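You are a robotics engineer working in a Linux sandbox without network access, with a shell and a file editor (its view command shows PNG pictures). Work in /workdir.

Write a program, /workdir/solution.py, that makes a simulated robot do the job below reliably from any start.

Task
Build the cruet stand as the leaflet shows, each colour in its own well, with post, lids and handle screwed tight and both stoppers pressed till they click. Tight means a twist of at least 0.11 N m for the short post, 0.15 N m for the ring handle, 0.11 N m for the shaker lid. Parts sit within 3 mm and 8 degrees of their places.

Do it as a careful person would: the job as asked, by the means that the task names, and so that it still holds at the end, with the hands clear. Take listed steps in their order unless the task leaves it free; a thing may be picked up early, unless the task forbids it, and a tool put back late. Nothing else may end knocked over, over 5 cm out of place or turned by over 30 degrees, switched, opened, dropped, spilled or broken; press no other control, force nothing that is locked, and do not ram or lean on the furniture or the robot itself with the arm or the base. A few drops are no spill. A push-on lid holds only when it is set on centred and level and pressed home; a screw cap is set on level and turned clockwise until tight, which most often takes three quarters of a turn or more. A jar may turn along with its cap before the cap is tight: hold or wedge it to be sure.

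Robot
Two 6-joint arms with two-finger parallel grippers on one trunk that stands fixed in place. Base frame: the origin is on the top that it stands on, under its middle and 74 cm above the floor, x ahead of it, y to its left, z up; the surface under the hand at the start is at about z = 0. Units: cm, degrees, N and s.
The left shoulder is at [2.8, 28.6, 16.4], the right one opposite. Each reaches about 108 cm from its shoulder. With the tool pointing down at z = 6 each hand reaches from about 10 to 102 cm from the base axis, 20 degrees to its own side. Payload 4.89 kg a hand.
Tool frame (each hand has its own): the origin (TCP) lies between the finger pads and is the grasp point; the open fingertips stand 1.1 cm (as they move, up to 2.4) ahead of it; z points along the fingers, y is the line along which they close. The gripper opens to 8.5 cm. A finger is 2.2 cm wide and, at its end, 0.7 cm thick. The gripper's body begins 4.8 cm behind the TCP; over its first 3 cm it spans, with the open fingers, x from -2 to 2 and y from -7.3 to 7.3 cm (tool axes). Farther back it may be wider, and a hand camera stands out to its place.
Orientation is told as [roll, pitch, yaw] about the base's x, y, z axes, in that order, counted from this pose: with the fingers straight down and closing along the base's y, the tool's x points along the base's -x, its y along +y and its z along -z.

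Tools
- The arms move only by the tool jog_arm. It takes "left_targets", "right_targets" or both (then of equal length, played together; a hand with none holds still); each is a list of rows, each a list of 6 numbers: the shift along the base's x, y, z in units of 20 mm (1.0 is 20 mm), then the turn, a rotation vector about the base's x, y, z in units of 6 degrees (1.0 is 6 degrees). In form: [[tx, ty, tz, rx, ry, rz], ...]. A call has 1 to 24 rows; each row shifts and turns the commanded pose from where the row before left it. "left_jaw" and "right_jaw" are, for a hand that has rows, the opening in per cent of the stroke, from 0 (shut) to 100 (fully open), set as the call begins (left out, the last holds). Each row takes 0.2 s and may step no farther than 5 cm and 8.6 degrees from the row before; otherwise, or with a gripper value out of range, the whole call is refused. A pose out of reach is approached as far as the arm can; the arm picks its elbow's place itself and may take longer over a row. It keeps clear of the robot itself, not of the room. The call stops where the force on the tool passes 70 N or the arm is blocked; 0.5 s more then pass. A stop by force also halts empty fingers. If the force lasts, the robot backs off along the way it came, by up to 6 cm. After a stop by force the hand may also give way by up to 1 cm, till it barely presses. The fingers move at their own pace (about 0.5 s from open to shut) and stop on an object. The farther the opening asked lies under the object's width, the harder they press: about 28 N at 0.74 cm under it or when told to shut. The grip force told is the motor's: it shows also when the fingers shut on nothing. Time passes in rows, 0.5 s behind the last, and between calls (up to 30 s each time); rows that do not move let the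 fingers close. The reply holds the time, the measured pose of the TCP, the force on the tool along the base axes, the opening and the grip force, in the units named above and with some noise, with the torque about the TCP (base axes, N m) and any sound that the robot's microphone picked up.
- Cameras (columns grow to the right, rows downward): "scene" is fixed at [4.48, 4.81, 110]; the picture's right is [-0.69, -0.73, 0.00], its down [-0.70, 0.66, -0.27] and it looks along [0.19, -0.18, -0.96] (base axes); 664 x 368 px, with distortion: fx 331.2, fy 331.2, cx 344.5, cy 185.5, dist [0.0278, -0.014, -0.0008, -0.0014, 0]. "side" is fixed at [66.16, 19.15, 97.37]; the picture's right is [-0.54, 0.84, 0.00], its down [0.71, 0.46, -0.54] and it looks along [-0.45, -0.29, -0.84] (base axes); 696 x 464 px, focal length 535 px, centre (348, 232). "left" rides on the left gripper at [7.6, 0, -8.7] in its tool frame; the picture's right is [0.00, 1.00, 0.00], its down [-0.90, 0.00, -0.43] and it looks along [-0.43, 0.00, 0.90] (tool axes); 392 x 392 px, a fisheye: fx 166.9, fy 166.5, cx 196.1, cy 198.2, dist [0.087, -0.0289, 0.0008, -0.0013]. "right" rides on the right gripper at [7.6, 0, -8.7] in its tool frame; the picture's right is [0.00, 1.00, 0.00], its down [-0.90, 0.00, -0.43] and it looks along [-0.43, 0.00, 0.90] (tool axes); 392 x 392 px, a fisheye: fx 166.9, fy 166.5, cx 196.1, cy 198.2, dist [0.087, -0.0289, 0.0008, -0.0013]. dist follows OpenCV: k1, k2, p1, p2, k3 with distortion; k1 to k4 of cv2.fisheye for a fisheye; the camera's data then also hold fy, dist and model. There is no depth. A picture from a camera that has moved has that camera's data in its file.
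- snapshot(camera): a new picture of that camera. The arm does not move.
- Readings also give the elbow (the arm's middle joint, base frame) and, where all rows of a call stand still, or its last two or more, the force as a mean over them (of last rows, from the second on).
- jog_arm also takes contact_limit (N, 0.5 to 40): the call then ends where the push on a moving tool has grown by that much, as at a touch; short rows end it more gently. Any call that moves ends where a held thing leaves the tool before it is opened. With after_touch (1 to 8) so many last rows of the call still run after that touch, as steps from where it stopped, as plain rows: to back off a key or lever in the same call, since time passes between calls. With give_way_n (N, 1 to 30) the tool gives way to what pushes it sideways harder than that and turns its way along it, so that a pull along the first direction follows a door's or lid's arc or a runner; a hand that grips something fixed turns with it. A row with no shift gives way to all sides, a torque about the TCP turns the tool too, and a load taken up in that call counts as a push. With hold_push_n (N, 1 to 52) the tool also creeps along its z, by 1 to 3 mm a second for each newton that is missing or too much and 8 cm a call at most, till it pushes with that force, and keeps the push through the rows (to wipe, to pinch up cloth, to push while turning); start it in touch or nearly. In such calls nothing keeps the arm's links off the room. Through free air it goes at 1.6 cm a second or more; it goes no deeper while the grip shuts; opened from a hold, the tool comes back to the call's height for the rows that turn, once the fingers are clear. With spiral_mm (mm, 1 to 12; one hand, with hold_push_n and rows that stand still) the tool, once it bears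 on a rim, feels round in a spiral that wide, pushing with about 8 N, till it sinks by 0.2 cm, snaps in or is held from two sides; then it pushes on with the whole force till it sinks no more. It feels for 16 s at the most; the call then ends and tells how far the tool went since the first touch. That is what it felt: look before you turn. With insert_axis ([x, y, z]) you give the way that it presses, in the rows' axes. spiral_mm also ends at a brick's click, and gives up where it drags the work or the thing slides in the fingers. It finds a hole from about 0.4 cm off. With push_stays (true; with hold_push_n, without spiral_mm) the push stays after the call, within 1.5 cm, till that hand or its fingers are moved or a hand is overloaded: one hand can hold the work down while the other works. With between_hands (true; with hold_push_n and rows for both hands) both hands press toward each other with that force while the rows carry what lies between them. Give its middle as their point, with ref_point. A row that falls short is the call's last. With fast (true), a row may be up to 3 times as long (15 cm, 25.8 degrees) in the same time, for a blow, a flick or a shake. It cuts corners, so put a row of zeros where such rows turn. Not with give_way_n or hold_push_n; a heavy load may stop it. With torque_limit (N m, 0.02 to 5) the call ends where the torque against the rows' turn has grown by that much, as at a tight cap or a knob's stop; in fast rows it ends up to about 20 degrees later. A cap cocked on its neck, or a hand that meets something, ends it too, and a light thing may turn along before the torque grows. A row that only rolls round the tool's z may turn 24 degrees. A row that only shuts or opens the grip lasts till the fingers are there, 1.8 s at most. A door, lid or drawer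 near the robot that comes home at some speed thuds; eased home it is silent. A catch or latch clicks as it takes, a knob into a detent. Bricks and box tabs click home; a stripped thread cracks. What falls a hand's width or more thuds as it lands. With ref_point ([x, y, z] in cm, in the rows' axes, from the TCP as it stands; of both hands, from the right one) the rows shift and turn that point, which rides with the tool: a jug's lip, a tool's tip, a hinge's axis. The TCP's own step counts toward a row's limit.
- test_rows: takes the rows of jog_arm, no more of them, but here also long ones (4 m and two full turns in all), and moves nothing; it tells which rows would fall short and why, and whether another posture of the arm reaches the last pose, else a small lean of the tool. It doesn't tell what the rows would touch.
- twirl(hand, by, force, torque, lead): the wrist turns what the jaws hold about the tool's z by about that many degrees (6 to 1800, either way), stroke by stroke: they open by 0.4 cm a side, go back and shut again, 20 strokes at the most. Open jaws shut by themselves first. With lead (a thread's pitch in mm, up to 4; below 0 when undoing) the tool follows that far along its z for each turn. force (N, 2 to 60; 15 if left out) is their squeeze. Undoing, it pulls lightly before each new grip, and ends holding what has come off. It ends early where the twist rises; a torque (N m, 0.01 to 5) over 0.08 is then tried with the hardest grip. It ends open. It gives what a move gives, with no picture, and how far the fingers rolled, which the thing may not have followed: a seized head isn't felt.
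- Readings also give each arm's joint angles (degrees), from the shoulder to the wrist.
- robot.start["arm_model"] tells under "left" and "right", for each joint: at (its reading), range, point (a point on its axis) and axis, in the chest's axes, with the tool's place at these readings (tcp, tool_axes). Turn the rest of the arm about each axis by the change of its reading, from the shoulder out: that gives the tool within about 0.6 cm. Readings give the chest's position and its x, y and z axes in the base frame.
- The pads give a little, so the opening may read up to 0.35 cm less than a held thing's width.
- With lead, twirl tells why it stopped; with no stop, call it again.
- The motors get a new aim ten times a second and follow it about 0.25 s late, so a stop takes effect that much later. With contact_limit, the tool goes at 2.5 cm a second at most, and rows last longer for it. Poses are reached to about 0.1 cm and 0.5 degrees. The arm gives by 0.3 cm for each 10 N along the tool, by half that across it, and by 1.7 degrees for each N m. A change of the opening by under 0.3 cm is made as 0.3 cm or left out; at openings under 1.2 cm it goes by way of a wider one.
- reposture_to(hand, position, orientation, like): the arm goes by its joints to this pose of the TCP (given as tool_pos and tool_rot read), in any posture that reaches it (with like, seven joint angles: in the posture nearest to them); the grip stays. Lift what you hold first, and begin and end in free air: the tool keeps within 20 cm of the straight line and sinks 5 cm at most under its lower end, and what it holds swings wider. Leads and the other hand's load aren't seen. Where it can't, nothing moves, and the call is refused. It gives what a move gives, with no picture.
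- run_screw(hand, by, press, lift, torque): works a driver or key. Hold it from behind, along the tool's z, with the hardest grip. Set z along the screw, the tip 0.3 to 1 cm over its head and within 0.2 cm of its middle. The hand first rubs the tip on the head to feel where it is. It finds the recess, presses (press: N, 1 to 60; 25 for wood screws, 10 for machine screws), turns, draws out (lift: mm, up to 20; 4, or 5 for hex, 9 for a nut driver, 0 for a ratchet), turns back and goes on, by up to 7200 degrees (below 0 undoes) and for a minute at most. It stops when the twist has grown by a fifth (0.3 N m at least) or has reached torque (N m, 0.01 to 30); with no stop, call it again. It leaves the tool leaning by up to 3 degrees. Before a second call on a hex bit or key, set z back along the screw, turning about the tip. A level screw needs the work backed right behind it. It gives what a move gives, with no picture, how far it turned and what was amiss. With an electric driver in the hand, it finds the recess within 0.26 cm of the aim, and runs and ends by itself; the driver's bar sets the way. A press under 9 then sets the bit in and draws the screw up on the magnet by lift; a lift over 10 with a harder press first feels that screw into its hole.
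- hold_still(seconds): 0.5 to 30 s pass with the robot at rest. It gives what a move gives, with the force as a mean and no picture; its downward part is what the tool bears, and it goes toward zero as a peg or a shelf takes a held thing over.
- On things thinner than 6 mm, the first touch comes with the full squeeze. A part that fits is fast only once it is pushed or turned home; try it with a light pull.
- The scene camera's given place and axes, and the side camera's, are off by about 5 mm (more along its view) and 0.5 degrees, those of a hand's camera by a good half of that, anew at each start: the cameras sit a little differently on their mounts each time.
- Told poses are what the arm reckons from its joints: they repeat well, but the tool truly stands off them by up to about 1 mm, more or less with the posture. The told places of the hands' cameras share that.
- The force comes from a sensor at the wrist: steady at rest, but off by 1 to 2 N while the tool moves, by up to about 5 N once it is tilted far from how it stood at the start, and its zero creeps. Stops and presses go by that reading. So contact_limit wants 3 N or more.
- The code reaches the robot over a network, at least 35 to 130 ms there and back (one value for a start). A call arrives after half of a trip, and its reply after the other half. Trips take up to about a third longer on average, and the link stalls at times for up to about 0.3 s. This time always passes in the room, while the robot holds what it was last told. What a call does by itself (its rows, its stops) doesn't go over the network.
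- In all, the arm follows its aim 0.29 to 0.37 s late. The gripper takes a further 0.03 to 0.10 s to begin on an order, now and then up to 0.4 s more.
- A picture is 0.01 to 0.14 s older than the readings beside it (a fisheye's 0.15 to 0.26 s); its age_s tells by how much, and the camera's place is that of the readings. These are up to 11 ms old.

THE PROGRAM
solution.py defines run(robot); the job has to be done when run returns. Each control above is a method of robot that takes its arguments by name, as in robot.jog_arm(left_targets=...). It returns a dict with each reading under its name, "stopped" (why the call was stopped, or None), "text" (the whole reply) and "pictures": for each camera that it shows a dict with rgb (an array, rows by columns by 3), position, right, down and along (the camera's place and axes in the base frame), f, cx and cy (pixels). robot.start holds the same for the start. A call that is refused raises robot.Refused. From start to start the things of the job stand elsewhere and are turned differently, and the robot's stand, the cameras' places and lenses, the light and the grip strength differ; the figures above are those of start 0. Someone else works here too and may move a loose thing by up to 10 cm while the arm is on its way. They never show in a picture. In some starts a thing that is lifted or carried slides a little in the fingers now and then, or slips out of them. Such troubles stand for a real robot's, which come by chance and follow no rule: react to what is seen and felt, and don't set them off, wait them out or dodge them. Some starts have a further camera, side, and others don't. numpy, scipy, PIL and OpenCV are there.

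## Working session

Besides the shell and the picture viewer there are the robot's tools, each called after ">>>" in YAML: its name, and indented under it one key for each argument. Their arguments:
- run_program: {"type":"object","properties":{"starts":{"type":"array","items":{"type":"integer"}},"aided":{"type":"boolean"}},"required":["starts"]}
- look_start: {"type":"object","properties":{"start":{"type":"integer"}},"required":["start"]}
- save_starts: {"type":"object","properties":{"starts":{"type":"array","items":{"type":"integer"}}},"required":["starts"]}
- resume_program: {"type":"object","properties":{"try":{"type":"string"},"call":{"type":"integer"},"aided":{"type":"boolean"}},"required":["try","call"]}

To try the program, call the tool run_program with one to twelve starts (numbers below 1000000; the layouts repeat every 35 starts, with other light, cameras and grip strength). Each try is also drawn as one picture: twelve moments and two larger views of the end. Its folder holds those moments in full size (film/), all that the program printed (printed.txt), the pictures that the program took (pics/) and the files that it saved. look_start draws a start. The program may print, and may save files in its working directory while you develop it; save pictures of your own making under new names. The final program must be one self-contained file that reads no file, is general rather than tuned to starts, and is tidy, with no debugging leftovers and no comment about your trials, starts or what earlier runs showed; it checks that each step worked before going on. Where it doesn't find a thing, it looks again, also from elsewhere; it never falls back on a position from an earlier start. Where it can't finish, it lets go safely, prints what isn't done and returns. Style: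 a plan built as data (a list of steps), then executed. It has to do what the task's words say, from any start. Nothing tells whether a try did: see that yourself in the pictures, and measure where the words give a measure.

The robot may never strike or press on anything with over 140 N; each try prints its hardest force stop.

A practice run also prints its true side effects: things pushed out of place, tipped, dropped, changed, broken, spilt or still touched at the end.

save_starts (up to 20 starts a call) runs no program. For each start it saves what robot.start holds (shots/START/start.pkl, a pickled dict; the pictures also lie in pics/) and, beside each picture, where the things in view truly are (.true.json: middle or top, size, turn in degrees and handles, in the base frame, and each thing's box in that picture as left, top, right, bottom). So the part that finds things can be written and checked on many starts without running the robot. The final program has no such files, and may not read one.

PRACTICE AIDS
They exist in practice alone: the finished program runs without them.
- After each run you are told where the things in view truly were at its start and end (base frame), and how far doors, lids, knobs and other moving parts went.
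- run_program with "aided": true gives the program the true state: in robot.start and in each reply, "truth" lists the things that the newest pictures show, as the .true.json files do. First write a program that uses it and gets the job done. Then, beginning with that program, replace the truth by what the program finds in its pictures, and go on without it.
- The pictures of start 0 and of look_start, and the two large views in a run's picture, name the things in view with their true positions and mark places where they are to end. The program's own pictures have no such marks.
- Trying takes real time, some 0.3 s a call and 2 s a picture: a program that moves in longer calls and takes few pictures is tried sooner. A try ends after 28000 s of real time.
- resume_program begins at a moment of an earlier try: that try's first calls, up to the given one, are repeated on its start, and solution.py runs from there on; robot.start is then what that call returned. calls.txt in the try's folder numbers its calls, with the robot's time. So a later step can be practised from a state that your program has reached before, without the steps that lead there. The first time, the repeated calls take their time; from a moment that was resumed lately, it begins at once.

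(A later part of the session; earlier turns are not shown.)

>>> run_program:
  starts: [252,256,222,223,224,225,226,227,228,229,230,231]
  aided: false

```text
start 252: the program ran to its end; ended at 1516 s after 945 calls; force stops 0; side effects: none; picture: runs/068_start252/film.png
truly, at the start (base frame, cm): cruet stand foot middle [32.5, 2.0, 1.6], turned 95.0 degrees; guard plate middle [40.4, -19.9, 0.9], turned -7.0 degrees; oil cruet middle [35.5, -33.0, 5.9], turned -93.0 degrees; vinegar cruet middle [29.5, 41.2, 5.9], turned 25.0 degrees; salt shaker middle [46.4, -5.0, 3.5], turned 133.0 degrees; pepper shaker middle [55.0, 39.8, 3.5], turned -125.0 degrees; toothpick cup middle [14.2, -14.2, 3.1], turned 4.0 degrees; short post middle [35.8, 18.6, 0.9], turned -31.0 degrees; ring handle middle [27.6, 22.4, 0.6], turned 139.0 degrees; shaker lid middle [17.1, -21.0, 0.9], turned 48.0 degrees; shaker lid middle [17.7, 0.5, 0.9], turned -151.0 degrees; cruet stopper middle [14.0, 21.9, 1.3], turned 46.0 degrees; cruet stopper middle [32.7, 33.5, 1.3], turned -71.0 degrees; leaflet middle [65.2, 0.9, 13.3], turned -92.0 degrees; parts block middle [43.0, 28.5, 1.2], turned -90.0 degrees
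truly, at the end (base frame, cm): cruet stand foot middle [32.6, 2.0, 1.6], turned 94.0 degrees; guard plate middle [32.7, 2.0, 5.5], turned 94.0 degrees; oil cruet middle [30.8, -3.5, 7.1], turned -60.0 degrees; vinegar cruet middle [30.0, 7.2, 7.1], turned 45.0 degrees; salt shaker middle [36.5, -1.0, 4.7], turned 45.0 degrees; pepper shaker middle [36.0, 5.5, 4.7], turned 44.0 degrees; toothpick cup middle [28.5, 1.7, 4.3], turned 54.0 degrees; short post middle [32.6, 2.0, 4.7], turned 125.0 degrees; ring handle middle [32.6, 2.0, 13.7], turned 100.0 degrees; shaker lid middle [36.0, 5.5, 8.1], turned -96.0 degrees; shaker lid middle [36.5, -1.0, 8.1], turned 78.0 degrees; cruet stopper middle [30.0, 7.2, 13.4], turned 111.0 degrees; cruet stopper middle [30.8, -3.5, 13.4], turned -88.0 degrees
The cruet stand is built.

start 256: the program ran to its end; ended at 1718 s after 1047 calls; force stops 0; side effects: none; picture: runs/068_start256/film.png
truly, at the start (base frame, cm): cruet stand foot middle [27.9, 1.8, 1.6], turned 91.0 degrees; guard plate middle [33.8, -23.3, 0.9], turned 86.0 degrees; oil cruet middle [45.4, 4.1, 5.9], turned -22.0 degrees; vinegar cruet middle [28.9, 31.3, 5.9], turned 107.0 degrees; salt shaker middle [39.5, -9.8, 3.5], turned 126.0 degrees; pepper shaker middle [18.8, 33.5, 3.5], turned -20.0 degrees; toothpick cup middle [11.4, -12.3, 3.1], turned -107.0 degrees; short post middle [39.4, 1.6, 0.9], turned -57.0 degrees; ring handle middle [45.5, 21.3, 0.6], turned 9.0 degrees; shaker lid middle [20.7, -41.7, 0.9], turned 31.0 degrees; shaker lid middle [16.7, 9.7, 0.9], turned 74.0 degrees; cruet stopper middle [32.0, 16.5, 1.3], turned 152.0 degrees; cruet stopper middle [45.0, 13.0, 1.3], turned 171.0 degrees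; leaflet middle [60.8, -1.1, 13.3], turned -90.0 degrees; parts block middle [40.2, 25.3, 1.2], turned -80.0 degrees
truly, at the end (base frame, cm): cruet stand foot middle [27.9, 1.9, 1.6], turned 91.0 degrees; guard plate middle [27.9, 1.9, 5.5], turned 91.0 degrees; oil cruet middle [25.8, -3.6, 7.1], turned -65.0 degrees; vinegar cruet middle [25.5, 7.2, 7.1], turned 3.0 degrees; salt shaker middle [31.6, -1.3, 4.7], turned -73.0 degrees; pepper shaker middle [31.4, 5.2, 4.7], turned 156.0 degrees; toothpick cup middle [23.7, 1.8, 4.3], turned -76.0 degrees; short post middle [27.9, 1.9, 4.7], turned -178.0 degrees; ring handle middle [27.9, 1.9, 13.7], turned 38.0 degrees; shaker lid middle [31.4, 5.2, 8.1], turned 149.0 degrees; shaker lid middle [31.6, -1.3, 8.1], turned -33.0 degrees; cruet stopper middle [25.5, 7.2, 13.4], turned 63.0 degrees; cruet stopper middle [25.8, -3.6, 13.4], turned -61.0 degrees
screw a lid onto the salt shaker: no longer in its place: lid 2
screw the ring handle onto the post: the handle has slipped out of the fingers
The cruet stand is built.

start 222: the program ran to its end; ended at 1596 s after 996 calls; force stops 0; side effects: none; picture: runs/068_start222/film.png
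truly, at the start (base frame, cm): cruet stand foot middle [35.6, 9.4, 1.6], turned -4.0 degrees; guard plate middle [39.1, -19.9, 0.9], turned -175.0 degrees; oil cruet middle [39.0, -3.4, 5.9], turned -70.0 degrees; vinegar cruet middle [11.5, 10.8, 5.9], turned -13.0 degrees; salt shaker middle [25.2, -25.4, 3.5], turned -135.0 degrees; pepper shaker middle [51.0, 7.0, 3.5], turned 5.0 degrees; toothpick cup middle [24.8, -18.4, 3.1], turned -143.0 degrees; short post middle [36.9, 42.1, 0.9], turned 3.0 degrees; ring handle middle [65.7, 35.4, 0.6], turned -18.0 degrees; shaker lid middle [28.0, -2.4, 0.9], turned 2.0 degrees; shaker lid middle [31.7, 23.6, 0.9], turned 138.0 degrees; cruet stopper middle [19.4, 21.5, 1.3], turned 30.0 degrees; cruet stopper middle [40.9, 21.0, 1.3], turned 66.0 degrees; parts block middle [48.0, 28.5, 1.2], turned -90.0 degrees; leaflet middle [68.3, 2.9, 13.3], turned -97.0 degrees
truly, at the end (base frame, cm): cruet stand foot middle [35.5, 9.8, 1.6], turned -5.0 degrees; guard plate middle [35.5, 9.8, 5.5], turned -7.0 degrees; oil cruet middle [30.4, 12.6, 7.1], turned -90.0 degrees; vinegar cruet middle [41.0, 11.5, 7.1], turned -17.0 degrees; salt shaker middle [32.0, 6.6, 4.7], turned 67.0 degrees; pepper shaker middle [38.3, 5.9, 4.7], turned -132.0 degrees; toothpick cup middle [35.9, 13.9, 4.3], turned -163.0 degrees; short post middle [35.5, 9.8, 4.7], turned -108.0 degrees; ring handle middle [35.5, 9.8, 13.7], turned 105.0 degrees; shaker lid middle [32.0, 6.6, 8.1], turned 126.0 degrees; shaker lid middle [38.3, 5.9, 8.1], turned -89.0 degrees; cruet stopper middle [30.4, 12.6, 13.4], turned 22.0 degrees; cruet stopper middle [41.0, 11.5, 13.4], turned -60.0 degrees
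The cruet stand is built.

start 223: the program ran to its end; ended at 1686 s after 991 calls; force stops 0; side effects: none; picture: runs/068_start223/film.png
truly, at the start (base frame, cm): cruet stand foot middle [26.2, 32.0, 1.6], turned 147.0 degrees; guard plate middle [47.8, -19.2, 0.9], turned 115.0 degrees; oil cruet middle [21.0, -14.1, 5.9], turned 118.0 degrees; vinegar cruet middle [44.3, 10.6, 5.9], turned 154.0 degrees; salt shaker middle [34.5, -2.7, 3.5], turned -172.0 degrees; pepper shaker middle [29.4, 17.8, 3.5], turned 101.0 degrees; toothpick cup middle [31.3, -40.1, 3.1], turned -56.0 degrees; short post middle [43.5, -5.1, 0.9], turned 58.0 degrees; ring handle middle [7.5, 14.6, 0.6], turned 22.0 degrees; shaker lid middle [49.2, -37.1, 0.9], turned 39.0 degrees; shaker lid middle [56.5, 36.6, 0.9], turned -133.0 degrees; cruet stopper middle [54.2, 21.2, 1.3], turned -23.0 degrees; cruet stopper middle [42.9, 21.3, 1.3], turned 6.0 degrees; leaflet middle [68.5, 0.9, 13.3], turned -91.0 degrees; parts block middle [48.0, 23.5, 1.2], turned -90.0 degrees
truly, at the end (base frame, cm): cruet stand foot middle [26.2, 32.2, 1.6], turned 147.0 degrees; guard plate middle [26.2, 32.3, 5.5], turned 148.0 degrees; oil cruet middle [29.5, 27.5, 7.1], turned 61.0 degrees; vinegar cruet middle [20.5, 33.2, 7.1], turned -120.0 degrees; salt shaker middle [30.8, 33.6, 4.7], turned 122.0 degrees; pepper shaker middle [25.5, 37.0, 4.7], turned 1.0 degrees; toothpick cup middle [23.9, 28.7, 4.3], turned -2.0 degrees; short post middle [26.2, 32.2, 4.7], turned 97.0 degrees; ring handle middle [26.2, 32.2, 13.7], turned 124.0 degrees; shaker lid middle [30.8, 33.6, 8.1], turned -162.0 degrees; shaker lid middle [25.5, 37.0, 8.1], turned -47.0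 degrees; cruet stopper middle [20.5, 33.2, 13.4], turned 21.0 degrees; cruet stopper middle [29.5, 27.5, 13.4], turned 14.0 degrees
stand the oil cruet in its well: the oil has slipped out of the fingers
The cruet stand is built.

start 224: the program ran to its end; ended at 1636 s after 1028 calls; force stops 0; side effects: none; picture: runs/068_start224/film.png
truly, at the start (base frame, cm): cruet stand foot middle [29.7, -9.9, 1.6], turned 157.0 degrees; guard plate middle [44.8, -36.6, 0.9], turned -173.0 degrees; oil cruet middle [21.9, -24.8, 5.9], turned -4.0 degrees; vinegar cruet middle [32.2, 26.3, 5.9], turned 120.0 degrees; salt shaker middle [44.5, -15.7, 3.5], turned 71.0 degrees; pepper shaker middle [12.3, -3.2, 3.5], turned 170.0 degrees; toothpick cup middle [14.9, -15.6, 3.1], turned -167.0 degrees; short post middle [47.3, -1.9, 0.9], turned 34.0 degrees; ring handle middle [43.0, 8.2, 0.6], turned 58.0 degrees; shaker lid middle [30.6, -26.4, 0.9], turned -98.0 degrees; shaker lid middle [29.5, 17.8, 0.9], turned -38.0 degrees; cruet stopper middle [11.8, 9.4, 1.3], turned -9.0 degrees; cruet stopper middle [30.8, 12.0, 1.3], turned -96.0 degrees; leaflet middle [64.7, -4.4, 13.3], turned -86.0 degrees; parts block middle [43.0, 18.5, 1.2], turned -90.0 degrees
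truly, at the end (base frame, cm): cruet stand foot middle [29.7, -9.6, 1.6], turned 156.0 degrees; guard plate middle [29.6, -9.5, 5.5], turned 155.0 degrees; oil cruet middle [33.6, -13.7, 7.1], turned -13.0 degrees; vinegar cruet middle [23.9, -9.4, 7.1], turned 96.0 degrees; salt shaker middle [34.1, -7.5, 4.7], turned -113.0 degrees; pepper shaker middle [28.2, -4.9, 4.7], turned -12.0 degrees; toothpick cup middle [28.0, -13.3, 4.3], turned -129.0 degrees; short post middle [29.7, -9.6, 4.7], turned 7.0 degrees; ring handle middle [29.7, -9.6, 13.7], turned 12.0 degrees; shaker lid middle [28.2, -4.9, 8.1], turned 33.0 degrees; shaker lid middle [34.1, -7.5, 8.1], turned 62.0 degrees; cruet stopper middle [33.6, -13.7, 13.4], turned 29.0 degrees; cruet stopper middle [23.9, -9.4, 13.4], turned -86.0 degrees
The cruet stand is built.

start 225: the program ran to its end; ended at 1451 s after 937 calls; force stops 0; side effects: none; picture: runs/068_start225/film.png
truly, at the start (base frame, cm): cruet stand foot middle [41.3, 8.2, 1.6], turned -134.0 degrees; guard plate middle [39.6, -23.2, 0.9], turned 75.0 degrees; oil cruet middle [11.5, -17.5, 5.9], turned 11.0 degrees; vinegar cruet middle [11.6, 2.8, 5.9], turned 119.0 degrees; salt shaker middle [26.1, -13.8, 3.5], turned -80.0 degrees; pepper shaker middle [35.9, 37.7, 3.5], turned 43.0 degrees; toothpick cup middle [26.2, -30.4, 3.1], turned 134.0 degrees; short post middle [23.4, 5.0, 0.9], turned -123.0 degrees; ring handle middle [10.3, 19.7, 0.6], turned -150.0 degrees; shaker lid middle [20.4, -24.4, 0.9], turned 117.0 degrees; shaker lid middle [22.6, 38.2, 0.9], turned 69.0 degrees; cruet stopper middle [37.9, 43.6, 1.3], turned -71.0 degrees; cruet stopper middle [23.9, 32.3, 1.3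], turned 180.0 degrees; leaflet middle [65.7, 9.3, 13.3], turned -89.0 degrees; parts block middle [43.0, 28.5, 1.2], turned -90.0 degrees
truly, at the end (base frame, cm): cruet stand foot middle [41.0, 8.4, 1.6], turned -135.0 degrees; guard plate middle [41.0, 8.4, 5.5], turned -135.0 degrees; oil cruet middle [46.3, 10.7, 7.1], turned 41.0 degrees; vinegar cruet middle [38.8, 3.1, 7.1], turned 177.0 degrees; salt shaker middle [40.7, 13.3, 4.7], turned -115.0 degrees; pepper shaker middle [36.3, 8.7, 4.7], turned -162.0 degrees; toothpick cup middle [43.9, 5.5, 4.3], turned -92.0 degrees; short post middle [41.0, 8.4, 4.7], turned 71.0 degrees; ring handle middle [41.0, 8.4, 13.7], turned -82.0 degrees; shaker lid middle [36.3, 8.7, 8.1], turned 31.0 degrees; shaker lid middle [40.7, 13.3, 8.1], turned -134.0 degrees; cruet stopper middle [46.3, 10.7, 13.4], turned -164.0 degrees; cruet stopper middle [38.8, 3.1, 13.4], turned -168.0 degrees
The cruet stand is built.

start 226: the program ran to its end; ended at 1581 s after 992 calls; force stops 0; side effects: none; picture: runs/068_start226/film.png
truly, at the start (base frame, cm): cruet stand foot middle [32.5, 5.5, 1.6], turned -83.0 degrees; guard plate middle [30.9, -33.9, 0.9], turned -104.0 degrees; oil cruet middle [12.3, -12.0, 5.9], turned -127.0 degrees; vinegar cruet middle [53.0, 43.8, 5.9], turned -82.0 degrees; salt shaker middle [21.0, -10.8, 3.5], turned -95.0 degrees; pepper shaker middle [43.7, 7.6, 3.5], turned 112.0 degrees; toothpick cup middle [22.0, -3.9, 3.1], turned 83.0 degrees; short post middle [28.6, 24.8, 0.9], turned 90.0 degrees; ring handle middle [46.2, 23.7, 0.6], turned -55.0 degrees; shaker lid middle [43.6, -5.4, 0.9], turned 78.0 degrees; shaker lid middle [20.3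, 34.1, 0.9], turned -146.0 degrees; cruet stopper middle [18.1, 41.3, 1.3], turned -73.0 degrees; cruet stopper middle [19.2, 7.4, 1.3], turned 123.0 degrees; parts block middle [43.0, 33.5, 1.2], turned -90.0 degrees; leaflet middle [65.4, 13.6, 13.3], turned -91.0 degrees
truly, at the end (base frame, cm): cruet stand foot middle [32.5, 5.6, 1.6], turned -84.0 degrees; guard plate middle [32.5, 5.6, 5.5], turned -84.0 degrees; oil cruet middle [34.1, 11.2, 7.1], turned -31.0 degrees; vinegar cruet middle [35.3, 0.7, 7.1], turned 164.0 degrees; salt shaker middle [28.6, 8.5, 4.7], turned 147.0 degrees; pepper shaker middle [29.3, 2.1, 4.7], turned 23.0 degrees; toothpick cup middle [36.6, 5.9, 4.3], turned 118.0 degrees; short post middle [32.5, 5.6, 4.7], turned 89.0 degrees; ring handle middle [32.5, 5.6, 13.7], turned 29.0 degrees; shaker lid middle [29.3, 2.1, 8.1], turned -140.0 degrees; shaker lid middle [28.6, 8.5, 8.1], turned -55.0 degrees; cruet stopper middle [34.1, 11.2, 13.4], turned 131.0 degrees; cruet stopper middle [35.3, 0.7, 13.4], turned -65.0 degrees
screw the post onto the foot: no longer in its place: post
The cruet stand is built.

start 227: the program ran to its end; ended at 1527 s after 988 calls; force stops 0; side effects: none; picture: runs/068_start227/film.png
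truly, at the start (base frame, cm): cruet stand foot middle [35.1, 4.9, 1.6], turned -93.0 degrees; guard plate middle [51.5, 5.0, 0.9], turned -90.0 degrees; oil cruet middle [19.0, 11.1, 5.9], turned -163.0 degrees; vinegar cruet middle [27.6, 30.3, 5.9], turned -55.0 degrees; salt shaker middle [28.9, -14.7, 3.5], turned 80.0 degrees; pepper shaker middle [26.1, 39.2, 3.5], turned -172.0 degrees; toothpick cup middle [36.2, -27.8, 3.1], turned -117.0 degrees; short post middle [38.2, 19.3, 0.9], turned 170.0 degrees; ring handle middle [50.8, 56.3, 0.6], turned 128.0 degrees; shaker lid middle [38.4, -20.3, 0.9], turned -71.0 degrees; shaker lid middle [27.2, 57.9, 0.9], turned -111.0 degrees; cruet stopper middle [52.4, 49.0, 1.3], turned 157.0 degrees; cruet stopper middle [19.0, 19.6, 1.3], turned 2.0 degrees; leaflet middle [70.2, 20.6, 13.3], turned -89.0 degrees; parts block middle [46.9, 41.1, 1.2], turned -104.0 degrees
truly, at the end (base frame, cm): cruet stand foot middle [35.2, 4.7, 1.6], turned -94.0 degrees; guard plate middle [35.2, 4.7, 5.5], turned -94.0 degrees; oil cruet middle [37.8, 9.8, 7.1], turned 159.0 degrees; vinegar cruet middle [37.1, -0.7, 7.1], turned -165.0 degrees; salt shaker middle [31.9, 8.1, 4.7], turned -39.0 degrees; pepper shaker middle [31.4, 1.8, 4.7], turned 88.0 degrees; toothpick cup middle [39.3, 4.4, 4.3], turned -48.0 degrees; short post middle [35.2, 4.7, 4.7], turned 72.0 degrees; ring handle middle [35.2, 4.7, 13.7], turned 106.0 degrees; shaker lid middle [31.9, 8.1, 8.1], turned 110.0 degrees; shaker lid middle [31.4, 1.8, 8.1], turned -35.0 degrees; cruet stopper middle [37.8, 9.8, 13.4], turned 61.0 degrees; cruet stopper middle [37.1, -0.7, 13.4], turned 6.0 degrees
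lay the guard plate on the post: the plate has slipped out of the fingers
The cruet stand is built.

start 228: the program ran to its end; ended at 1509 s after 969 calls; force stops 0; side effects: none; picture: runs/068_start228/film.png
truly, at the start (base frame, cm): cruet stand foot middle [43.4, -3.4, 1.6], turned -161.0 degrees; guard plate middle [41.0, -28.9, 0.9], turned -5.0 degrees; oil cruet middle [27.6, -44.0, 5.9], turned -16.0 degrees; vinegar cruet middle [35.0, 35.0, 5.9], turned -9.0 degrees; salt shaker middle [43.1, -17.5, 3.5], turned -31.0 degrees; pepper shaker middle [15.4, 28.0, 3.5], turned -6.0 degrees; toothpick cup middle [35.8, -40.1, 3.1], turned 155.0 degrees; short post middle [55.1, 40.1, 0.9], turned 117.0 degrees; ring handle middle [52.3, 14.2, 0.6], turned 151.0 degrees; shaker lid middle [26.9, -5.0, 0.9], turned 9.0 degrees; shaker lid middle [22.9, 13.2, 0.9], turned -15.0 degrees; cruet stopper middle [38.2, 12.9, 1.3], turned -167.0 degrees; cruet stopper middle [19.1, 21.6, 1.3], turned 66.0 degrees; leaflet middle [69.3, -1.2, 13.3], turned -90.0 degrees; parts block middle [48.0, 23.5, 1.2], turned -90.0 degrees
truly, at the end (base frame, cm): cruet stand foot middle [43.4, -3.2, 1.6], turned -162.0 degrees; guard plate middle [43.4, -3.2, 5.5], turned -163.0 degrees; oil cruet middle [49.1, -3.7, 7.1], turned 123.0 degrees; vinegar cruet middle [38.9, -6.9, 7.1], turned -110.0 degrees; salt shaker middle [45.4, 1.3, 4.7], turned 147.0 degrees; pepper shaker middle [39.3, -0.8, 4.7], turned -61.0 degrees; toothpick cup middle [44.6, -7.0, 4.3], turned -158.0 degrees; ring handle middle [43.4, -3.2, 13.7], turned 97.0 degrees; shaker lid middle [39.3, -0.8, 8.1], turned 90.0 degrees; shaker lid middle [45.4, 1.3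, 8.1], turned 58.0 degrees; cruet stopper middle [38.9, -6.9, 13.4], turned -173.0 degrees; cruet stopper middle [49.1, -3.7, 13.4], turned -16.0 degrees
The cruet stand is built.

start 229: the program ran to its end; ended at 1617 s after 951 calls; force stops 0; side effects: none; picture: runs/068_start229/film.png
truly, at the start (base frame, cm): cruet stand foot middle [34.1, 9.9, 1.6], turned -89.0 degrees; guard plate middle [50.9, -26.2, 0.9], turned -124.0 degrees; oil cruet middle [36.8, -7.1, 5.9], turned -129.0 degrees; vinegar cruet middle [46.1, 15.7, 5.9], turned 20.0 degrees; salt shaker middle [19.8, -18.6, 3.5], turned -161.0 degrees; pepper shaker middle [33.1, 48.8, 3.5], turned -86.0 degrees; toothpick cup middle [20.9, 4.7, 3.1], turned 43.0 degrees; short post middle [44.7, -6.6, 0.9], turned 49.0 degrees; ring handle middle [37.0, 32.6, 0.6], turned 4.0 degrees; shaker lid middle [20.4, -2.7, 0.9], turned 20.0 degrees; shaker lid middle [23.8, 30.3, 0.9], turned -97.0 degrees; cruet stopper middle [49.6, 6.8, 1.3], turned -28.0 degrees; cruet stopper middle [35.5, 21.5, 1.3], turned 179.0 degrees; parts block middle [48.0, 33.5, 1.2], turned -90.0 degrees; leaflet middle [69.3, 21.4, 13.3], turned -84.0 degrees
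truly, at the end (base frame, cm): cruet stand foot middle [34.0, 10.0, 1.6], turned -91.0 degrees; guard plate middle [34.0, 10.0, 5.5], turned -91.0 degrees; oil cruet middle [36.3, 15.3, 7.1], turned -160.0 degrees; vinegar cruet middle [36.1, 4.7, 7.1], turned -71.0 degrees; salt shaker middle [30.5, 13.3, 4.7], turned 11.0 degrees; pepper shaker middle [30.4, 6.9, 4.7], turned 121.0 degrees; toothpick cup middle [38.0, 10.0, 4.3], turned 72.0 degrees; short post middle [34.0, 10.0, 4.7], turned 2.0 degrees; ring handle middle [34.0, 10.0, 13.7], turned 38.0 degrees; shaker lid middle [30.4, 6.9, 8.1], turned -179.0 degrees; shaker lid middle [30.5, 13.3, 8.1], turned 60.0 degrees; cruet stopper middle [36.1, 4.7, 13.4], turned 8.0 degrees; cruet stopper middle [36.3, 15.3, 13.4], turned -127.0 degrees
The cruet stand is built.

start 230: the program ran to its end; ended at 1673 s after 1061 calls; force stops 0; side effects: none; picture: runs/068_start230/film.png
truly, at the start (base frame, cm): cruet stand foot middle [45.4, -20.6, 1.6], turned 158.0 degrees; guard plate middle [45.9, -45.3, 0.9], turned 50.0 degrees; oil cruet middle [15.9, -55.5, 5.9], turned -17.0 degrees; vinegar cruet middle [59.5, 17.0, 5.9], turned 83.0 degrees; salt shaker middle [21.6, -40.2, 3.5], turned 33.0 degrees; pepper shaker middle [40.6, -0.1, 3.5], turned -37.0 degrees; toothpick cup middle [23.0, -34.4, 3.1], turned 160.0 degrees; short post middle [22.3, -14.5, 0.9], turned 124.0 degrees; ring handle middle [38.4, 22.2, 0.6], turned -161.0 degrees; shaker lid middle [18.7, -22.6, 0.9], turned 162.0 degrees; shaker lid middle [37.5, -6.3, 0.9], turned -46.0 degrees; cruet stopper middle [53.9, -6.2, 1.3], turned 130.0 degrees; cruet stopper middle [46.3, 24.7, 1.3],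 turned 178.0 degrees; leaflet middle [69.8, -13.8, 13.3], turned -86.0 degrees; parts block middle [48.0, 13.5, 1.2], turned -90.0 degrees
truly, at the end (base frame, cm): cruet stand foot middle [45.6, -20.5, 1.6], turned 157.0 degrees; guard plate middle [45.6, -20.5, 5.5], turned 156.0 degrees; oil cruet middle [49.7, -24.7, 7.1], turned 19.0 degrees; vinegar cruet middle [39.9, -20.4, 7.1], turned -30.0 degrees; salt shaker middle [50.1, -18.4, 4.7], turned 2.0 degrees; pepper shaker middle [44.2, -16.0, 4.7], turned -117.0 degrees; toothpick cup middle [44.0, -24.2, 4.3], turned -134.0 degrees; short post middle [45.6, -20.5, 4.7], turned 64.0 degrees; ring handle middle [45.6, -20.5, 13.7], turned -123.0 degrees; shaker lid middle [44.2, -16.0, 8.1], turned -9.0 degrees; shaker lid middle [50.1, -18.4, 8.1], turned 43.0 degrees; cruet stopper middle [39.9, -20.4, 13.4], turned 159.0 degrees; cruet stopper middle [49.7, -24.7, 13.4], turned 17.0 degrees
screw the ring handle onto the post: the handle has slipped out of the fingers
The cruet stand is built.

start 231: the program ran to its end; ended at 1597 s after 1028 calls; force stops 0; side effects: none; picture: runs/068_start231/film.png
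truly, at the start (base frame, cm): cruet stand foot middle [19.9, 5.6, 1.6], turned -79.0 degrees; guard plate middle [41.3, -24.2, 0.9], turned -103.0 degrees; oil cruet middle [44.0, -40.6, 5.9], turned 170.0 degrees; vinegar cruet middle [24.8, 39.0, 5.9], turned -86.0 degrees; salt shaker middle [15.6, -25.0, 3.5], turned 83.0 degrees; pepper shaker middle [32.6, 12.3, 3.5], turned 87.0 degrees; toothpick cup middle [29.2, -30.2, 3.1], turned -128.0 degrees; short post middle [48.2, -6.2, 0.9], turned 66.0 degrees; ring handle middle [39.2, 2.7, 0.6], turned -96.0 degrees; shaker lid middle [24.6, -9.1, 0.9], turned -1.0 degrees; shaker lid middle [16.0, 23.3, 0.9], turned -141.0 degrees; cruet stopper middle [43.2, 36.3, 1.3], turned 142.0 degrees; cruet stopper middle [35.2, 17.2, 1.3], turned -149.0 degrees; leaflet middle [63.6, -1.5, 13.3], turned -96.0 degrees; parts block middle [43.0, 23.5, 1.2], turned -90.0 degrees
truly, at the end (base frame, cm): cruet stand foot middle [20.0, 5.6, 1.6], turned -80.0 degrees; guard plate middle [20.0, 5.6, 5.5], turned -82.0 degrees; oil cruet middle [21.3, 11.2, 7.1], turned -151.0 degrees; vinegar cruet middle [23.0, 0.7, 7.1], turned -92.0 degrees; salt shaker middle [15.9, 8.2, 4.7], turned -13.0 degrees; pepper shaker middle [17.0, 1.9, 4.7], turned 4.0 degrees; toothpick cup middle [24.1, 6.3, 4.3], turned -119.0 degrees; short post middle [20.0, 5.6, 4.7], turned -29.0 degrees; ring handle middle [20.0, 5.6, 13.7], turned 120.0 degrees; shaker lid middle [15.9, 8.2, 8.1], turned 142.0 degrees; shaker lid middle [17.0, 1.9, 8.1], turned 3.0 degrees; cruet stopper middle [23.0, 0.7, 13.4], turned 10.0 degrees; cruet stopper middle [21.3, 11.2, 13.4], turned 9.0 degrees
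screw the post onto the foot: no longer in its place: post
The cruet stand is built.
```

>>> run_program:
  starts: [232,233,234,239,243,244,245,246,251,255]
  aided: false

```text
start 232: the program ran to its end; ended at 1823 s after 1119 calls; force stops 0; side effects: none; picture: runs/069_start232/film.png
truly, at the start (base frame, cm): cruet stand foot middle [32.5, 7.9, 1.6], turned 81.0 degrees; guard plate middle [41.2, -30.4, 0.9], turned 30.0 degrees; oil cruet middle [38.3, -19.2, 2.5], turned 96.0 degrees; vinegar cruet middle [44.8, 20.8, 5.9], turned -164.0 degrees; salt shaker middle [40.2, -10.3, 1.7], turned -47.0 degrees; pepper shaker middle [5.7, 29.6, 3.5], turned -170.0 degrees; toothpick cup middle [15.3, 5.7, 3.1], turned 58.0 degrees; short post middle [22.3, 36.1, 0.9], turned -171.0 degrees; ring handle middle [21.9, 28.5, 0.6], turned -134.0 degrees; shaker lid middle [26.5, -7.1, 0.9], turned 112.0 degrees; shaker lid middle [34.4, 51.2, 0.9], turned 78.0 degrees; cruet stopper middle [14.9, 30.4, 1.3], turned 116.0 degrees; cruet stopper middle [25.7, 41.6, 1.3], turned -102.0 degrees; leaflet middle [62.1, 13.1, 13.3], turned -81.0 degrees; filter rod middle [17.6, 103.5, 7.5], turned -90.0 degrees
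truly, at the end (base frame, cm): cruet stand foot middle [32.5, 8.1, 1.6], turned 81.0 degrees; guard plate middle [32.5, 8.2, 5.5], turned 81.0 degrees; oil cruet middle [29.5, 3.3, 7.1], turned 107.0 degrees; vinegar cruet middle [31.1, 13.7, 7.1], turned 98.0 degrees; salt shaker middle [35.6, 4.4, 4.7], turned 155.0 degrees; pepper shaker middle [36.6, 10.7, 4.7], turned 169.0 degrees; toothpick cup middle [28.5, 8.7, 4.3], turned 21.0 degrees; short post middle [32.5, 8.1, 4.7], turned -11.0 degrees; ring handle middle [32.5, 8.1, 13.7], turned 28.0 degrees; shaker lid middle [36.6, 10.7, 8.1], turned -43.0 degrees; shaker lid middle [35.6, 4.4, 8.1], turned -176.0 degrees; cruet stopper middle [29.5, 3.3, 13.4], turned -11.0 degrees; cruet stopper middle [31.1, 13.7, 13.4], turned -73.0 degrees
screw the post onto the foot: no longer in its place: post
The cruet stand is built.

start 233: the program ran to its end; ended at 1990 s after 1292 calls; force stops 0; side effects: none; picture: runs/069_start233/film.png
truly, at the start (base frame, cm): cruet stand foot middle [46.7, -6.3, 1.6], turned 174.0 degrees; guard plate middle [45.3, -27.0, 0.9], turned 170.0 degrees; oil cruet middle [28.9, -10.3, 5.9], turned -130.0 degrees; vinegar cruet middle [19.9, 34.4, 5.9], turned -99.0 degrees; salt shaker middle [36.6, -45.5, 3.5], turned 151.0 degrees; pepper shaker middle [25.4, 4.4, 3.5], turned -10.0 degrees; toothpick cup middle [22.9, -30.2, 3.1], turned -71.0 degrees; short post middle [38.7, 8.8, 0.9], turned -59.0 degrees; ring handle middle [45.6, 9.2, 0.6], turned 60.0 degrees; shaker lid middle [19.8, -13.0, 0.9], turned -6.0 degrees; shaker lid middle [37.3, 34.7, 0.9], turned -113.0 degrees; cruet stopper middle [28.4, 21.8, 1.3], turned 156.0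 degrees; cruet stopper middle [55.0, 6.7, 1.3], turned 172.0 degrees; parts block middle [48.0, 23.5, 1.2], turned -90.0 degrees; leaflet middle [69.4, -7.1, 13.3], turned -92.0 degrees
truly, at the end (base frame, cm): cruet stand foot middle [47.0, -6.7, 1.6], turned 171.0 degrees; guard plate middle [47.1, -6.7, 5.5], turned 170.0 degrees; oil cruet middle [52.0, -9.7, 7.1], turned -157.0 degrees; vinegar cruet middle [41.4, -8.0, 7.1], turned -96.0 degrees; salt shaker middle [50.8, -3.7, 4.7], turned 124.0 degrees; pepper shaker middle [44.5, -2.6, 4.7], turned 179.0 degrees; toothpick cup middle [46.4, -10.8, 4.3], turned -11.0 degrees; short post middle [47.0, -6.7, 4.7], turned -145.0 degrees; ring handle middle [47.0, -6.7, 13.7], turned 89.0 degrees; shaker lid middle [44.5, -2.6, 8.1], turned 66.0 degrees; shaker lid middle [50.8, -3.7, 8.1], turned -79.0 degrees; cruet stopper middle [41.4, -8.0, 13.4], turned -172.0 degrees; cruet stopper middle [52.0, -9.7, 13.4], turned 161.0 degrees
screw the post onto the foot: no longer in its place: post
screw the post onto the foot: the post has slipped out of the fingers
stand the vinegar cruet in its well: no longer in its place: vinegar
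stand the oil cruet in its well: the oil has slipped out of the fingers
The cruet stand is built.

start 234: the program ran to its end; ended at 1632 s after 993 calls; force stops 0; side effects: none; picture: runs/069_start234/film.png
truly, at the start (base frame, cm): cruet stand foot middle [40.0, 14.7, 1.6], turned 5.0 degrees; guard plate middle [42.1, -28.5, 0.9], turned 104.0 degrees; oil cruet middle [33.6, -13.9, 5.9], turned 17.0 degrees; vinegar cruet middle [36.0, 34.8, 5.9], turned -152.0 degrees; salt shaker middle [18.6, 1.5, 3.5], turned 142.0 degrees; pepper shaker middle [18.6, 15.8, 3.5], turned 139.0 degrees; toothpick cup middle [29.0, -27.7, 3.1], turned 30.0 degrees; short post middle [39.1, 1.9, 0.9], turned -157.0 degrees; ring handle middle [37.3, 48.0, 0.6], turned -118.0 degrees; shaker lid middle [40.0, -6.9, 0.9], turned -140.0 degrees; shaker lid middle [22.4, 22.1, 0.9], turned 158.0 degrees; cruet stopper middle [54.4, 25.2, 1.3], turned -141.0 degrees; cruet stopper middle [22.4, 33.5, 1.3], turned -134.0 degrees; parts block middle [50.9, 32.7, 1.2], turned -98.0 degrees; leaflet middle [69.6, 10.4, 13.3], turned -85.0 degrees
truly, at the end (base frame, cm): cruet stand foot middle [40.1, 14.9, 1.6], turned 5.0 degrees; guard plate middle [40.1, 14.8, 5.5], turned 6.0 degrees; oil cruet middle [34.5, 16.5, 7.1], turned 82.0 degrees; vinegar cruet middle [45.2, 17.6, 7.1], turned 92.0 degrees; salt shaker middle [37.3, 10.9, 4.7], turned 127.0 degrees; pepper shaker middle [43.6, 11.5, 4.7], turned 60.0 degrees; toothpick cup middle [39.7, 19.0, 4.3], turned 35.0 degrees; short post middle [40.1, 14.9, 4.7], turned 106.0 degrees; ring handle middle [40.1, 14.9, 13.7], turned 104.0 degrees; shaker lid middle [43.6, 11.5, 8.1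], turned 128.0 degrees; shaker lid middle [37.3, 10.9, 8.1], turned -145.0 degrees; cruet stopper middle [34.5, 16.5, 13.4], turned 178.0 degrees; cruet stopper middle [45.2, 17.6, 13.4], turned -25.0 degrees
screw the post onto the foot: no longer in its place: post
press a stopper into the oil cruet: the left hand met something on its way
The cruet stand is built.

start 239: the program ran to its end; ended at 1860 s after 1160 calls; force stops 0; side effects: none; picture: runs/069_start239/film.png
truly, at the start (base frame, cm): cruet stand foot middle [35.0, 9.5, 1.6], turned -90.0 degrees; guard plate middle [10.1, -25.8, 0.9], turned 77.0 degrees; oil cruet middle [39.3, -8.3, 5.9], turned 2.0 degrees; vinegar cruet middle [28.6, 46.6, 5.9], turned 93.0 degrees; salt shaker middle [24.2, -15.4, 3.5], turned 24.0 degrees; pepper shaker middle [45.7, 8.4, 3.5], turned -36.0 degrees; toothpick cup middle [54.4, 1.2, 3.1], turned -146.0 degrees; short post middle [33.1, 25.8, 0.9], turned 172.0 degrees; ring handle middle [8.3, 23.3, 0.6], turned 150.0 degrees; shaker lid middle [46.5, 1.6, 0.9], turned 75.0 degrees; shaker lid middle [41.2, 34.5, 0.9], turned 70.0 degrees; cruet stopper middle [42.0, 22.9, 1.3], turned 103.0 degrees; cruet stopper middle [18.7, 19.0, 1.3], turned 2.0 degrees; leaflet middle [70.1, 7.4, 13.3], turned -93.0 degrees; parts block middle [48.0, 33.5, 1.2], turned -90.0 degrees
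truly, at the end (base frame, cm): cruet stand foot middle [35.1, 9.5, 1.6], turned -91.0 degrees; guard plate middle [35.1, 9.5, 5.5], turned -92.0 degrees; oil cruet middle [37.5, 14.6, 7.1], turned -15.0 degrees; vinegar cruet middle [37.2, 4.1, 7.1], turned 62.0 degrees; salt shaker middle [31.6, 12.9, 4.7], turned -70.0 degrees; pepper shaker middle [31.5, 6.4, 4.7], turned -159.0 degrees; toothpick cup middle [39.2, 9.3, 4.3], turned -179.0 degrees; short post middle [35.1, 9.5, 4.7], turned 121.0 degrees; ring handle middle [35.1, 9.5, 13.7], turned 112.0 degrees; shaker lid middle [31.6, 12.9, 8.1], turned -122.0 degrees; shaker lid middle [31.5, 6.4, 8.1], turned 129.0 degrees; cruet stopper middle [37.5, 14.6, 13.4], turned 94.0 degrees; cruet stopper middle [37.2, 4.1, 13.4], turned -20.0 degrees
lay the guard plate on the post: the plate has slipped out of the fingers
press a stopper into the oil cruet: no room round the stopper 2
press a stopper into the oil cruet: no longer in its place: stopper 2
The cruet stand is built.

start 243: the program ran to its end; ended at 1667 s after 1026 calls; force stops 0; side effects: none; picture: runs/069_start243/film.png
truly, at the start (base frame, cm): cruet stand foot middle [28.0, 13.5, 1.6], turned 20.0 degrees; guard plate middle [40.5, -11.9, 0.9], turned 121.0 degrees; oil cruet middle [46.3, 11.1, 5.9], turned 92.0 degrees; vinegar cruet middle [22.5, 40.1, 5.9], turned -95.0 degrees; salt shaker middle [14.7, -25.3, 3.5], turned -127.0 degrees; pepper shaker middle [42.3, 21.2, 3.5], turned -85.0 degrees; toothpick cup middle [10.4, -14.3, 3.1], turned 101.0 degrees; short post middle [52.2, 19.3, 0.9], turned 34.0 degrees; ring handle middle [32.4, 41.7, 0.6], turned 163.0 degrees; shaker lid middle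 [35.3, -28.5, 0.9], turned 176.0 degrees; shaker lid middle [12.3, 23.6, 0.9], turned 174.0 degrees; cruet stopper middle [52.7, 4.4, 1.3], turned 139.0 degrees; cruet stopper middle [57.7, 41.1, 1.3], turned -173.0 degrees; leaflet middle [69.4, 10.0, 13.3], turned -94.0 degrees; parts block middle [48.0, 33.5, 1.2], turned -90.0 degrees
truly, at the end (base frame, cm): cruet stand foot middle [28.5, 13.6, 1.6], turned 20.0 degrees; guard plate middle [28.5, 13.6, 5.5], turned 20.0 degrees; oil cruet middle [22.7, 13.8, 7.1], turned 51.0 degrees; vinegar cruet middle [32.7, 17.5, 7.1], turned -30.0 degrees; salt shaker middle [26.8, 9.1, 4.7], turned 142.0 degrees; pepper shaker middle [32.8, 11.3, 4.7], turned 164.0 degrees; toothpick cup middle [27.1, 17.6, 4.3], turned 150.0 degrees; short post middle [28.5, 13.6, 4.7], turned 92.0 degrees; ring handle middle [28.5, 13.6, 13.7], turned 118.0 degrees; shaker lid middle [26.8, 9.1, 8.1], turned 12.0 degrees; shaker lid middle [32.8, 11.3, 8.1], turned -102.0 degrees; cruet stopper middle [22.7, 13.8, 13.4], turned -64.0 degrees; cruet stopper middle [32.7, 17.5, 13.4], turned -53.0 degrees
The cruet stand is built.

start 244: the program ran to its end; ended at 1577 s after 959 calls; force stops 0; side effects: none; picture: runs/069_start244/film.png
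truly, at the start (base frame, cm): cruet stand foot middle [33.3, 2.9, 1.6], turned -175.0 degrees; guard plate middle [44.9, -47.2, 0.9], turned 37.0 degrees; oil cruet middle [52.9, -12.9, 5.9], turned 83.0 degrees; vinegar cruet middle [28.7, 19.7, 5.9], turned -105.0 degrees; salt shaker middle [20.9, -12.3, 3.5], turned 97.0 degrees; pepper shaker middle [52.0, 1.5, 3.5], turned -167.0 degrees; toothpick cup middle [43.1, -25.5, 3.1], turned -165.0 degrees; short post middle [33.4, -8.4, 0.9], turned -172.0 degrees; ring handle middle [43.0, 20.8, 0.6], turned 141.0 degrees; shaker lid middle [10.8, -22.2, 0.9], turned 62.0 degrees; shaker lid middle [9.5, -7.9, 0.9], turned -62.0 degrees; cruet stopper middle [34.4, -15.4, 1.3], turned 71.0 degrees; cruet stopper middle [41.2, 14.1, 1.3], turned -120.0 degrees; leaflet middle [71.2, -17.0, 13.3], turned -88.0 degrees; parts block middle [48.0, 13.5, 1.2], turned -90.0 degrees
truly, at the end (base frame, cm): cruet stand foot middle [33.2, 3.2, 1.6], turned -176.0 degrees; guard plate middle [33.2, 3.2, 5.5], turned -176.0 degrees; oil cruet middle [38.7, 1.4, 7.1], turned 87.0 degrees; vinegar cruet middle [28.1, 0.7, 7.1], turned -87.0 degrees; salt shaker middle [36.2, 7.1, 4.7], turned 17.0 degrees; pepper shaker middle [29.7, 6.6, 4.7], turned 73.0 degrees; toothpick cup middle [33.5, -0.9, 4.3], turned -161.0 degrees; short post middle [33.2, 3.2, 4.7], turned 94.0 degrees; ring handle middle [33.2, 3.2, 13.7], turned 99.0 degrees; shaker lid middle [36.2, 7.1, 8.1], turned -141.0 degrees; shaker lid middle [29.7, 6.6, 8.1], turned 42.0 degrees; cruet stopper middle [28.1, 0.7, 13.4], turned 32.0 degrees; cruet stopper middle [38.7, 1.4, 13.4], turned 15.0 degrees
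The cruet stand is built.

start 245: the program ran to its end; ended at 1659 s after 1046 calls; force stops 0; side effects: none; picture: runs/069_start245/film.png
truly, at the start (base frame, cm): cruet stand foot middle [32.1, -7.8, 1.6], turned -88.0 degrees; guard plate middle [33.3, -38.1, 0.9], turned 91.0 degrees; oil cruet middle [26.3, -52.3, 5.9], turned -41.0 degrees; vinegar cruet middle [18.0, 11.3, 5.9], turned -11.0 degrees; salt shaker middle [43.6, -21.8, 3.5], turned 21.0 degrees; pepper shaker middle [49.0, 5.9, 3.5], turned -46.0 degrees; toothpick cup middle [11.5, -24.4, 3.1], turned -57.0 degrees; short post middle [19.1, -9.9, 0.9], turned -156.0 degrees; ring handle middle [34.3, 7.9, 0.6], turned 60.0 degrees; shaker lid middle [42.2, -6.1, 0.9], turned 79.0 degrees; shaker lid middle [42.7, 1.4, 0.9], turned -152.0 degrees; cruet stopper middle [47.8, -6.2, 1.3], turned -176.0 degrees; cruet stopper middle [18.7, 2.6, 1.3], turned 33.0 degrees; leaflet middle [64.4, -3.1, 13.3], turned -87.0 degrees; parts block middle [43.0, 18.5, 1.2], turned -90.0 degrees
truly, at the end (base frame, cm): cruet stand foot middle [31.9, -7.7, 1.6], turned -89.0 degrees; guard plate middle [31.9, -7.7, 5.5], turned -89.0 degrees; oil cruet middle [34.0, -2.4, 7.1], turned -11.0 degrees; vinegar cruet middle [34.1, -12.9, 7.1], turned 5.0 degrees; salt shaker middle [28.3, -4.5, 4.7], turned -152.0 degrees; pepper shaker middle [28.4, -10.9, 4.7], turned 145.0 degrees; toothpick cup middle [36.0, -7.6, 4.3], turned -78.0 degrees; short post middle [31.9, -7.7, 4.7], turned 92.0 degrees; ring handle middle [31.9, -7.7, 13.7], turned 9.0 degrees; shaker lid middle [28.4, -10.9, 8.1], turned 180.0 degrees; shaker lid middle [28.3, -4.5, 8.1], turned -55.0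 degrees; cruet stopper middle [34.1, -12.9, 13.4], turned -110.0 degrees; cruet stopper middle [34.0, -2.4, 13.4], turned 0.0 degrees
lay the guard plate on the post: no longer in its place: plate
The cruet stand is built.

start 246: the program ran to its end; ended at 2170 s after 1293 calls; force stops 0; side effects: none; picture: runs/069_start246/film.png
truly, at the start (base frame, cm): cruet stand foot middle [38.4, 2.7, 1.6], turned 112.0 degrees; guard plate middle [49.1, -25.8, 0.9], turned -97.0 degrees; oil cruet middle [19.4, -20.9, 2.5], turned -62.0 degrees; vinegar cruet middle [39.4, 37.3, 5.9], turned 160.0 degrees; salt shaker middle [46.0, -39.7, 3.5], turned -66.0 degrees; pepper shaker middle [28.2, 23.0, 3.5], turned 134.0 degrees; toothpick cup middle [36.5, -19.3, 3.1], turned -113.0 degrees; short post middle [20.3, -16.9, 0.9], turned 102.0 degrees; ring handle middle [14.1, 16.7, 0.6], turned 8.0 degrees; shaker lid middle [19.5, -40.3, 0.9], turned -77.0 degrees; shaker lid middle [47.1, 35.7, 0.9], turned -179.0 degrees; cruet stopper middle [21.6, 32.2, 1.3], turned -135.0 degrees; cruet stopper middle [25.0, 2.0, 1.3], turned -180.0 degrees; parts block middle [48.0, 23.5, 1.2], turned -90.0 degrees; leaflet middle [68.9, -0.5, 13.3], turned -90.0 degrees
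truly, at the end (base frame, cm): cruet stand foot middle [38.5, 2.9, 1.6], turned 111.0 degrees; guard plate middle [38.6, 2.9, 5.5], turned 110.0 degrees; oil cruet middle [38.4, -2.9, 7.1], turned -51.0 degrees; vinegar cruet middle [34.6, 7.1, 7.1], turned 61.0 degrees; salt shaker middle [43.1, 1.2, 4.7], turned 167.0 degrees; pepper shaker middle [40.8, 7.2, 4.7], turned -26.0 degrees; toothpick cup middle [34.7, 1.4, 4.3], turned -136.0 degrees; short post middle [38.5, 2.9, 4.7], turned 53.0 degrees; ring handle middle [38.5, 2.9, 13.7], turned 25.0 degrees; shaker lid middle [40.8, 7.2, 8.1], turned -34.0 degrees; shaker lid middle [43.1, 1.2, 8.1], turned -172.0 degrees; cruet stopper middle [34.6, 7.1, 13.4], turned 39.0 degrees; cruet stopper middle [38.4, -2.9, 13.4], turned 23.0 degrees
screw the post onto the foot: the post has slipped out of the fingers
screw the post onto the foot: no longer in its place: post
screw the post onto the foot: the post has slipped out of the fingers
screw a lid onto the pepper shaker: no longer in its place: lid 1
The cruet stand is built.

start 251: the program ran to its end; ended at 1801 s after 1062 calls; force stops 0; side effects: none; picture: runs/069_start251/film.png
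truly, at the start (base frame, cm): cruet stand foot middle [21.6, 8.3, 1.6], turned -78.0 degrees; guard plate middle [35.9, -19.1, 0.9], turned 153.0 degrees; oil cruet middle [-5.0, -19.5, 2.5], turned 43.0 degrees; vinegar cruet middle [36.5, 21.0, 5.9], turned -19.0 degrees; salt shaker middle [-4.3, -10.0, 3.5], turned 137.0 degrees; pepper shaker middle [35.3, 28.8, 3.5], turned 128.0 degrees; toothpick cup middle [16.5, -11.4, 3.1], turned -10.0 degrees; short post middle [36.1, 12.7, 0.9], turned 48.0 degrees; ring handle middle [3.3, 21.4, 0.6], turned 105.0 degrees; shaker lid middle [19.4, -40.8, 0.9], turned -136.0 degrees; shaker lid middle [6.1, 11.9, 0.9], turned -34.0 degrees; cruet stopper middle [36.5, 4.2, 1.3], turned 12.0 degrees; cruet stopper middle [29.4, 47.3, 1.2], turned -22.0 degrees; leaflet middle [54.4, 14.0, 13.3], turned -90.0 degrees; parts block middle [25.4, 41.4, 1.2], turned -82.0 degrees
truly, at the end (base frame, cm): cruet stand foot middle [21.6, 8.2, 1.6], turned -80.0 degrees; guard plate middle [21.6, 8.2, 5.5], turned -79.0 degrees; oil cruet middle [22.7, 13.9, 7.1], turned 8.0 degrees; vinegar cruet middle [24.8, 3.5, 7.1], turned -111.0 degrees; salt shaker middle [17.6, 10.7, 4.7], turned 2.0 degrees; pepper shaker middle [18.7, 4.5, 4.7], turned 44.0 degrees; toothpick cup middle [25.7, 9.0, 4.3], turned 62.0 degrees; short post middle [21.6, 8.2, 4.7], turned 102.0 degrees; ring handle middle [21.6, 8.2, 13.7], turned 123.0 degrees; shaker lid middle [18.7, 4.5, 8.1], turned -10.0 degrees; shaker lid middle [17.6, 10.7, 8.1], turned 178.0 degrees; cruet stopper middle [24.8, 3.5, 13.4], turned 67.0 degrees; cruet stopper middle [22.7, 13.9, 13.4], turned 27.0 degrees
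stand the vinegar cruet in its well: the vinegar has slipped out of the fingers
The cruet stand is built.

start 255: the program ran to its end; ended at 1821 s after 1135 calls; force stops 0; side effects: none; picture: runs/069_start255/film.png
truly, at the start (base frame, cm): cruet stand foot middle [37.4, 12.7, 1.6], turned 157.0 degrees; guard plate middle [58.1, -18.3, 0.9], turned -92.0 degrees; oil cruet middle [22.3, -30.8, 2.5], turned -97.0 degrees; vinegar cruet middle [26.2, 36.2, 5.9], turned -162.0 degrees; salt shaker middle [40.4, -16.5, 3.5], turned 95.0 degrees; pepper shaker middle [21.8, 4.0, 3.5], turned -159.0 degrees; toothpick cup middle [45.8, -20.5, 3.1], turned 73.0 degrees; short post middle [35.4, 31.4, 0.9], turned 150.0 degrees; ring handle middle [55.1, 35.0, 0.6], turned -171.0 degrees; shaker lid middle [20.9, -7.6, 0.9], turned -7.0 degrees; shaker lid middle [41.7, 30.6, 0.9], turned 96.0 degrees; cruet stopper middle [21.8, 28.5, 1.3], turned 2.0 degrees; cruet stopper middle [20.6, 16.2, 1.3], turned 176.0 degrees; parts block middle [48.0, 33.5, 1.2], turned -90.0 degrees; leaflet middle [70.8, 13.5, 13.3], turned -89.0 degrees
truly, at the end (base frame, cm): cruet stand foot middle [37.4, 13.3, 1.6], turned 156.0 degrees; guard plate middle [37.4, 13.3, 5.5], turned 155.0 degrees; oil cruet middle [41.3, 9.1, 7.1], turned -105.0 degrees; vinegar cruet middle [31.7, 13.5, 7.1], turned -36.0 degrees; salt shaker middle [41.9, 15.2, 4.7], turned -60.0 degrees; pepper shaker middle [36.1, 17.9, 4.7], turned 104.0 degrees; toothpick cup middle [35.7, 9.6, 4.3], turned 64.0 degrees; short post middle [37.4, 13.3, 4.7], turned 47.0 degrees; ring handle middle [37.4, 13.3, 13.7], turned 116.0 degrees; shaker lid middle [41.9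, 15.2, 8.1], turned -170.0 degrees; shaker lid middle [36.1, 17.9, 8.1], turned 148.0 degrees; cruet stopper middle [41.3, 9.1, 13.4], turned 1.0 degrees; cruet stopper middle [31.7, 13.5, 13.4], turned -114.0 degrees
screw the post onto the foot: no longer in its place: post
The cruet stand is built.
```

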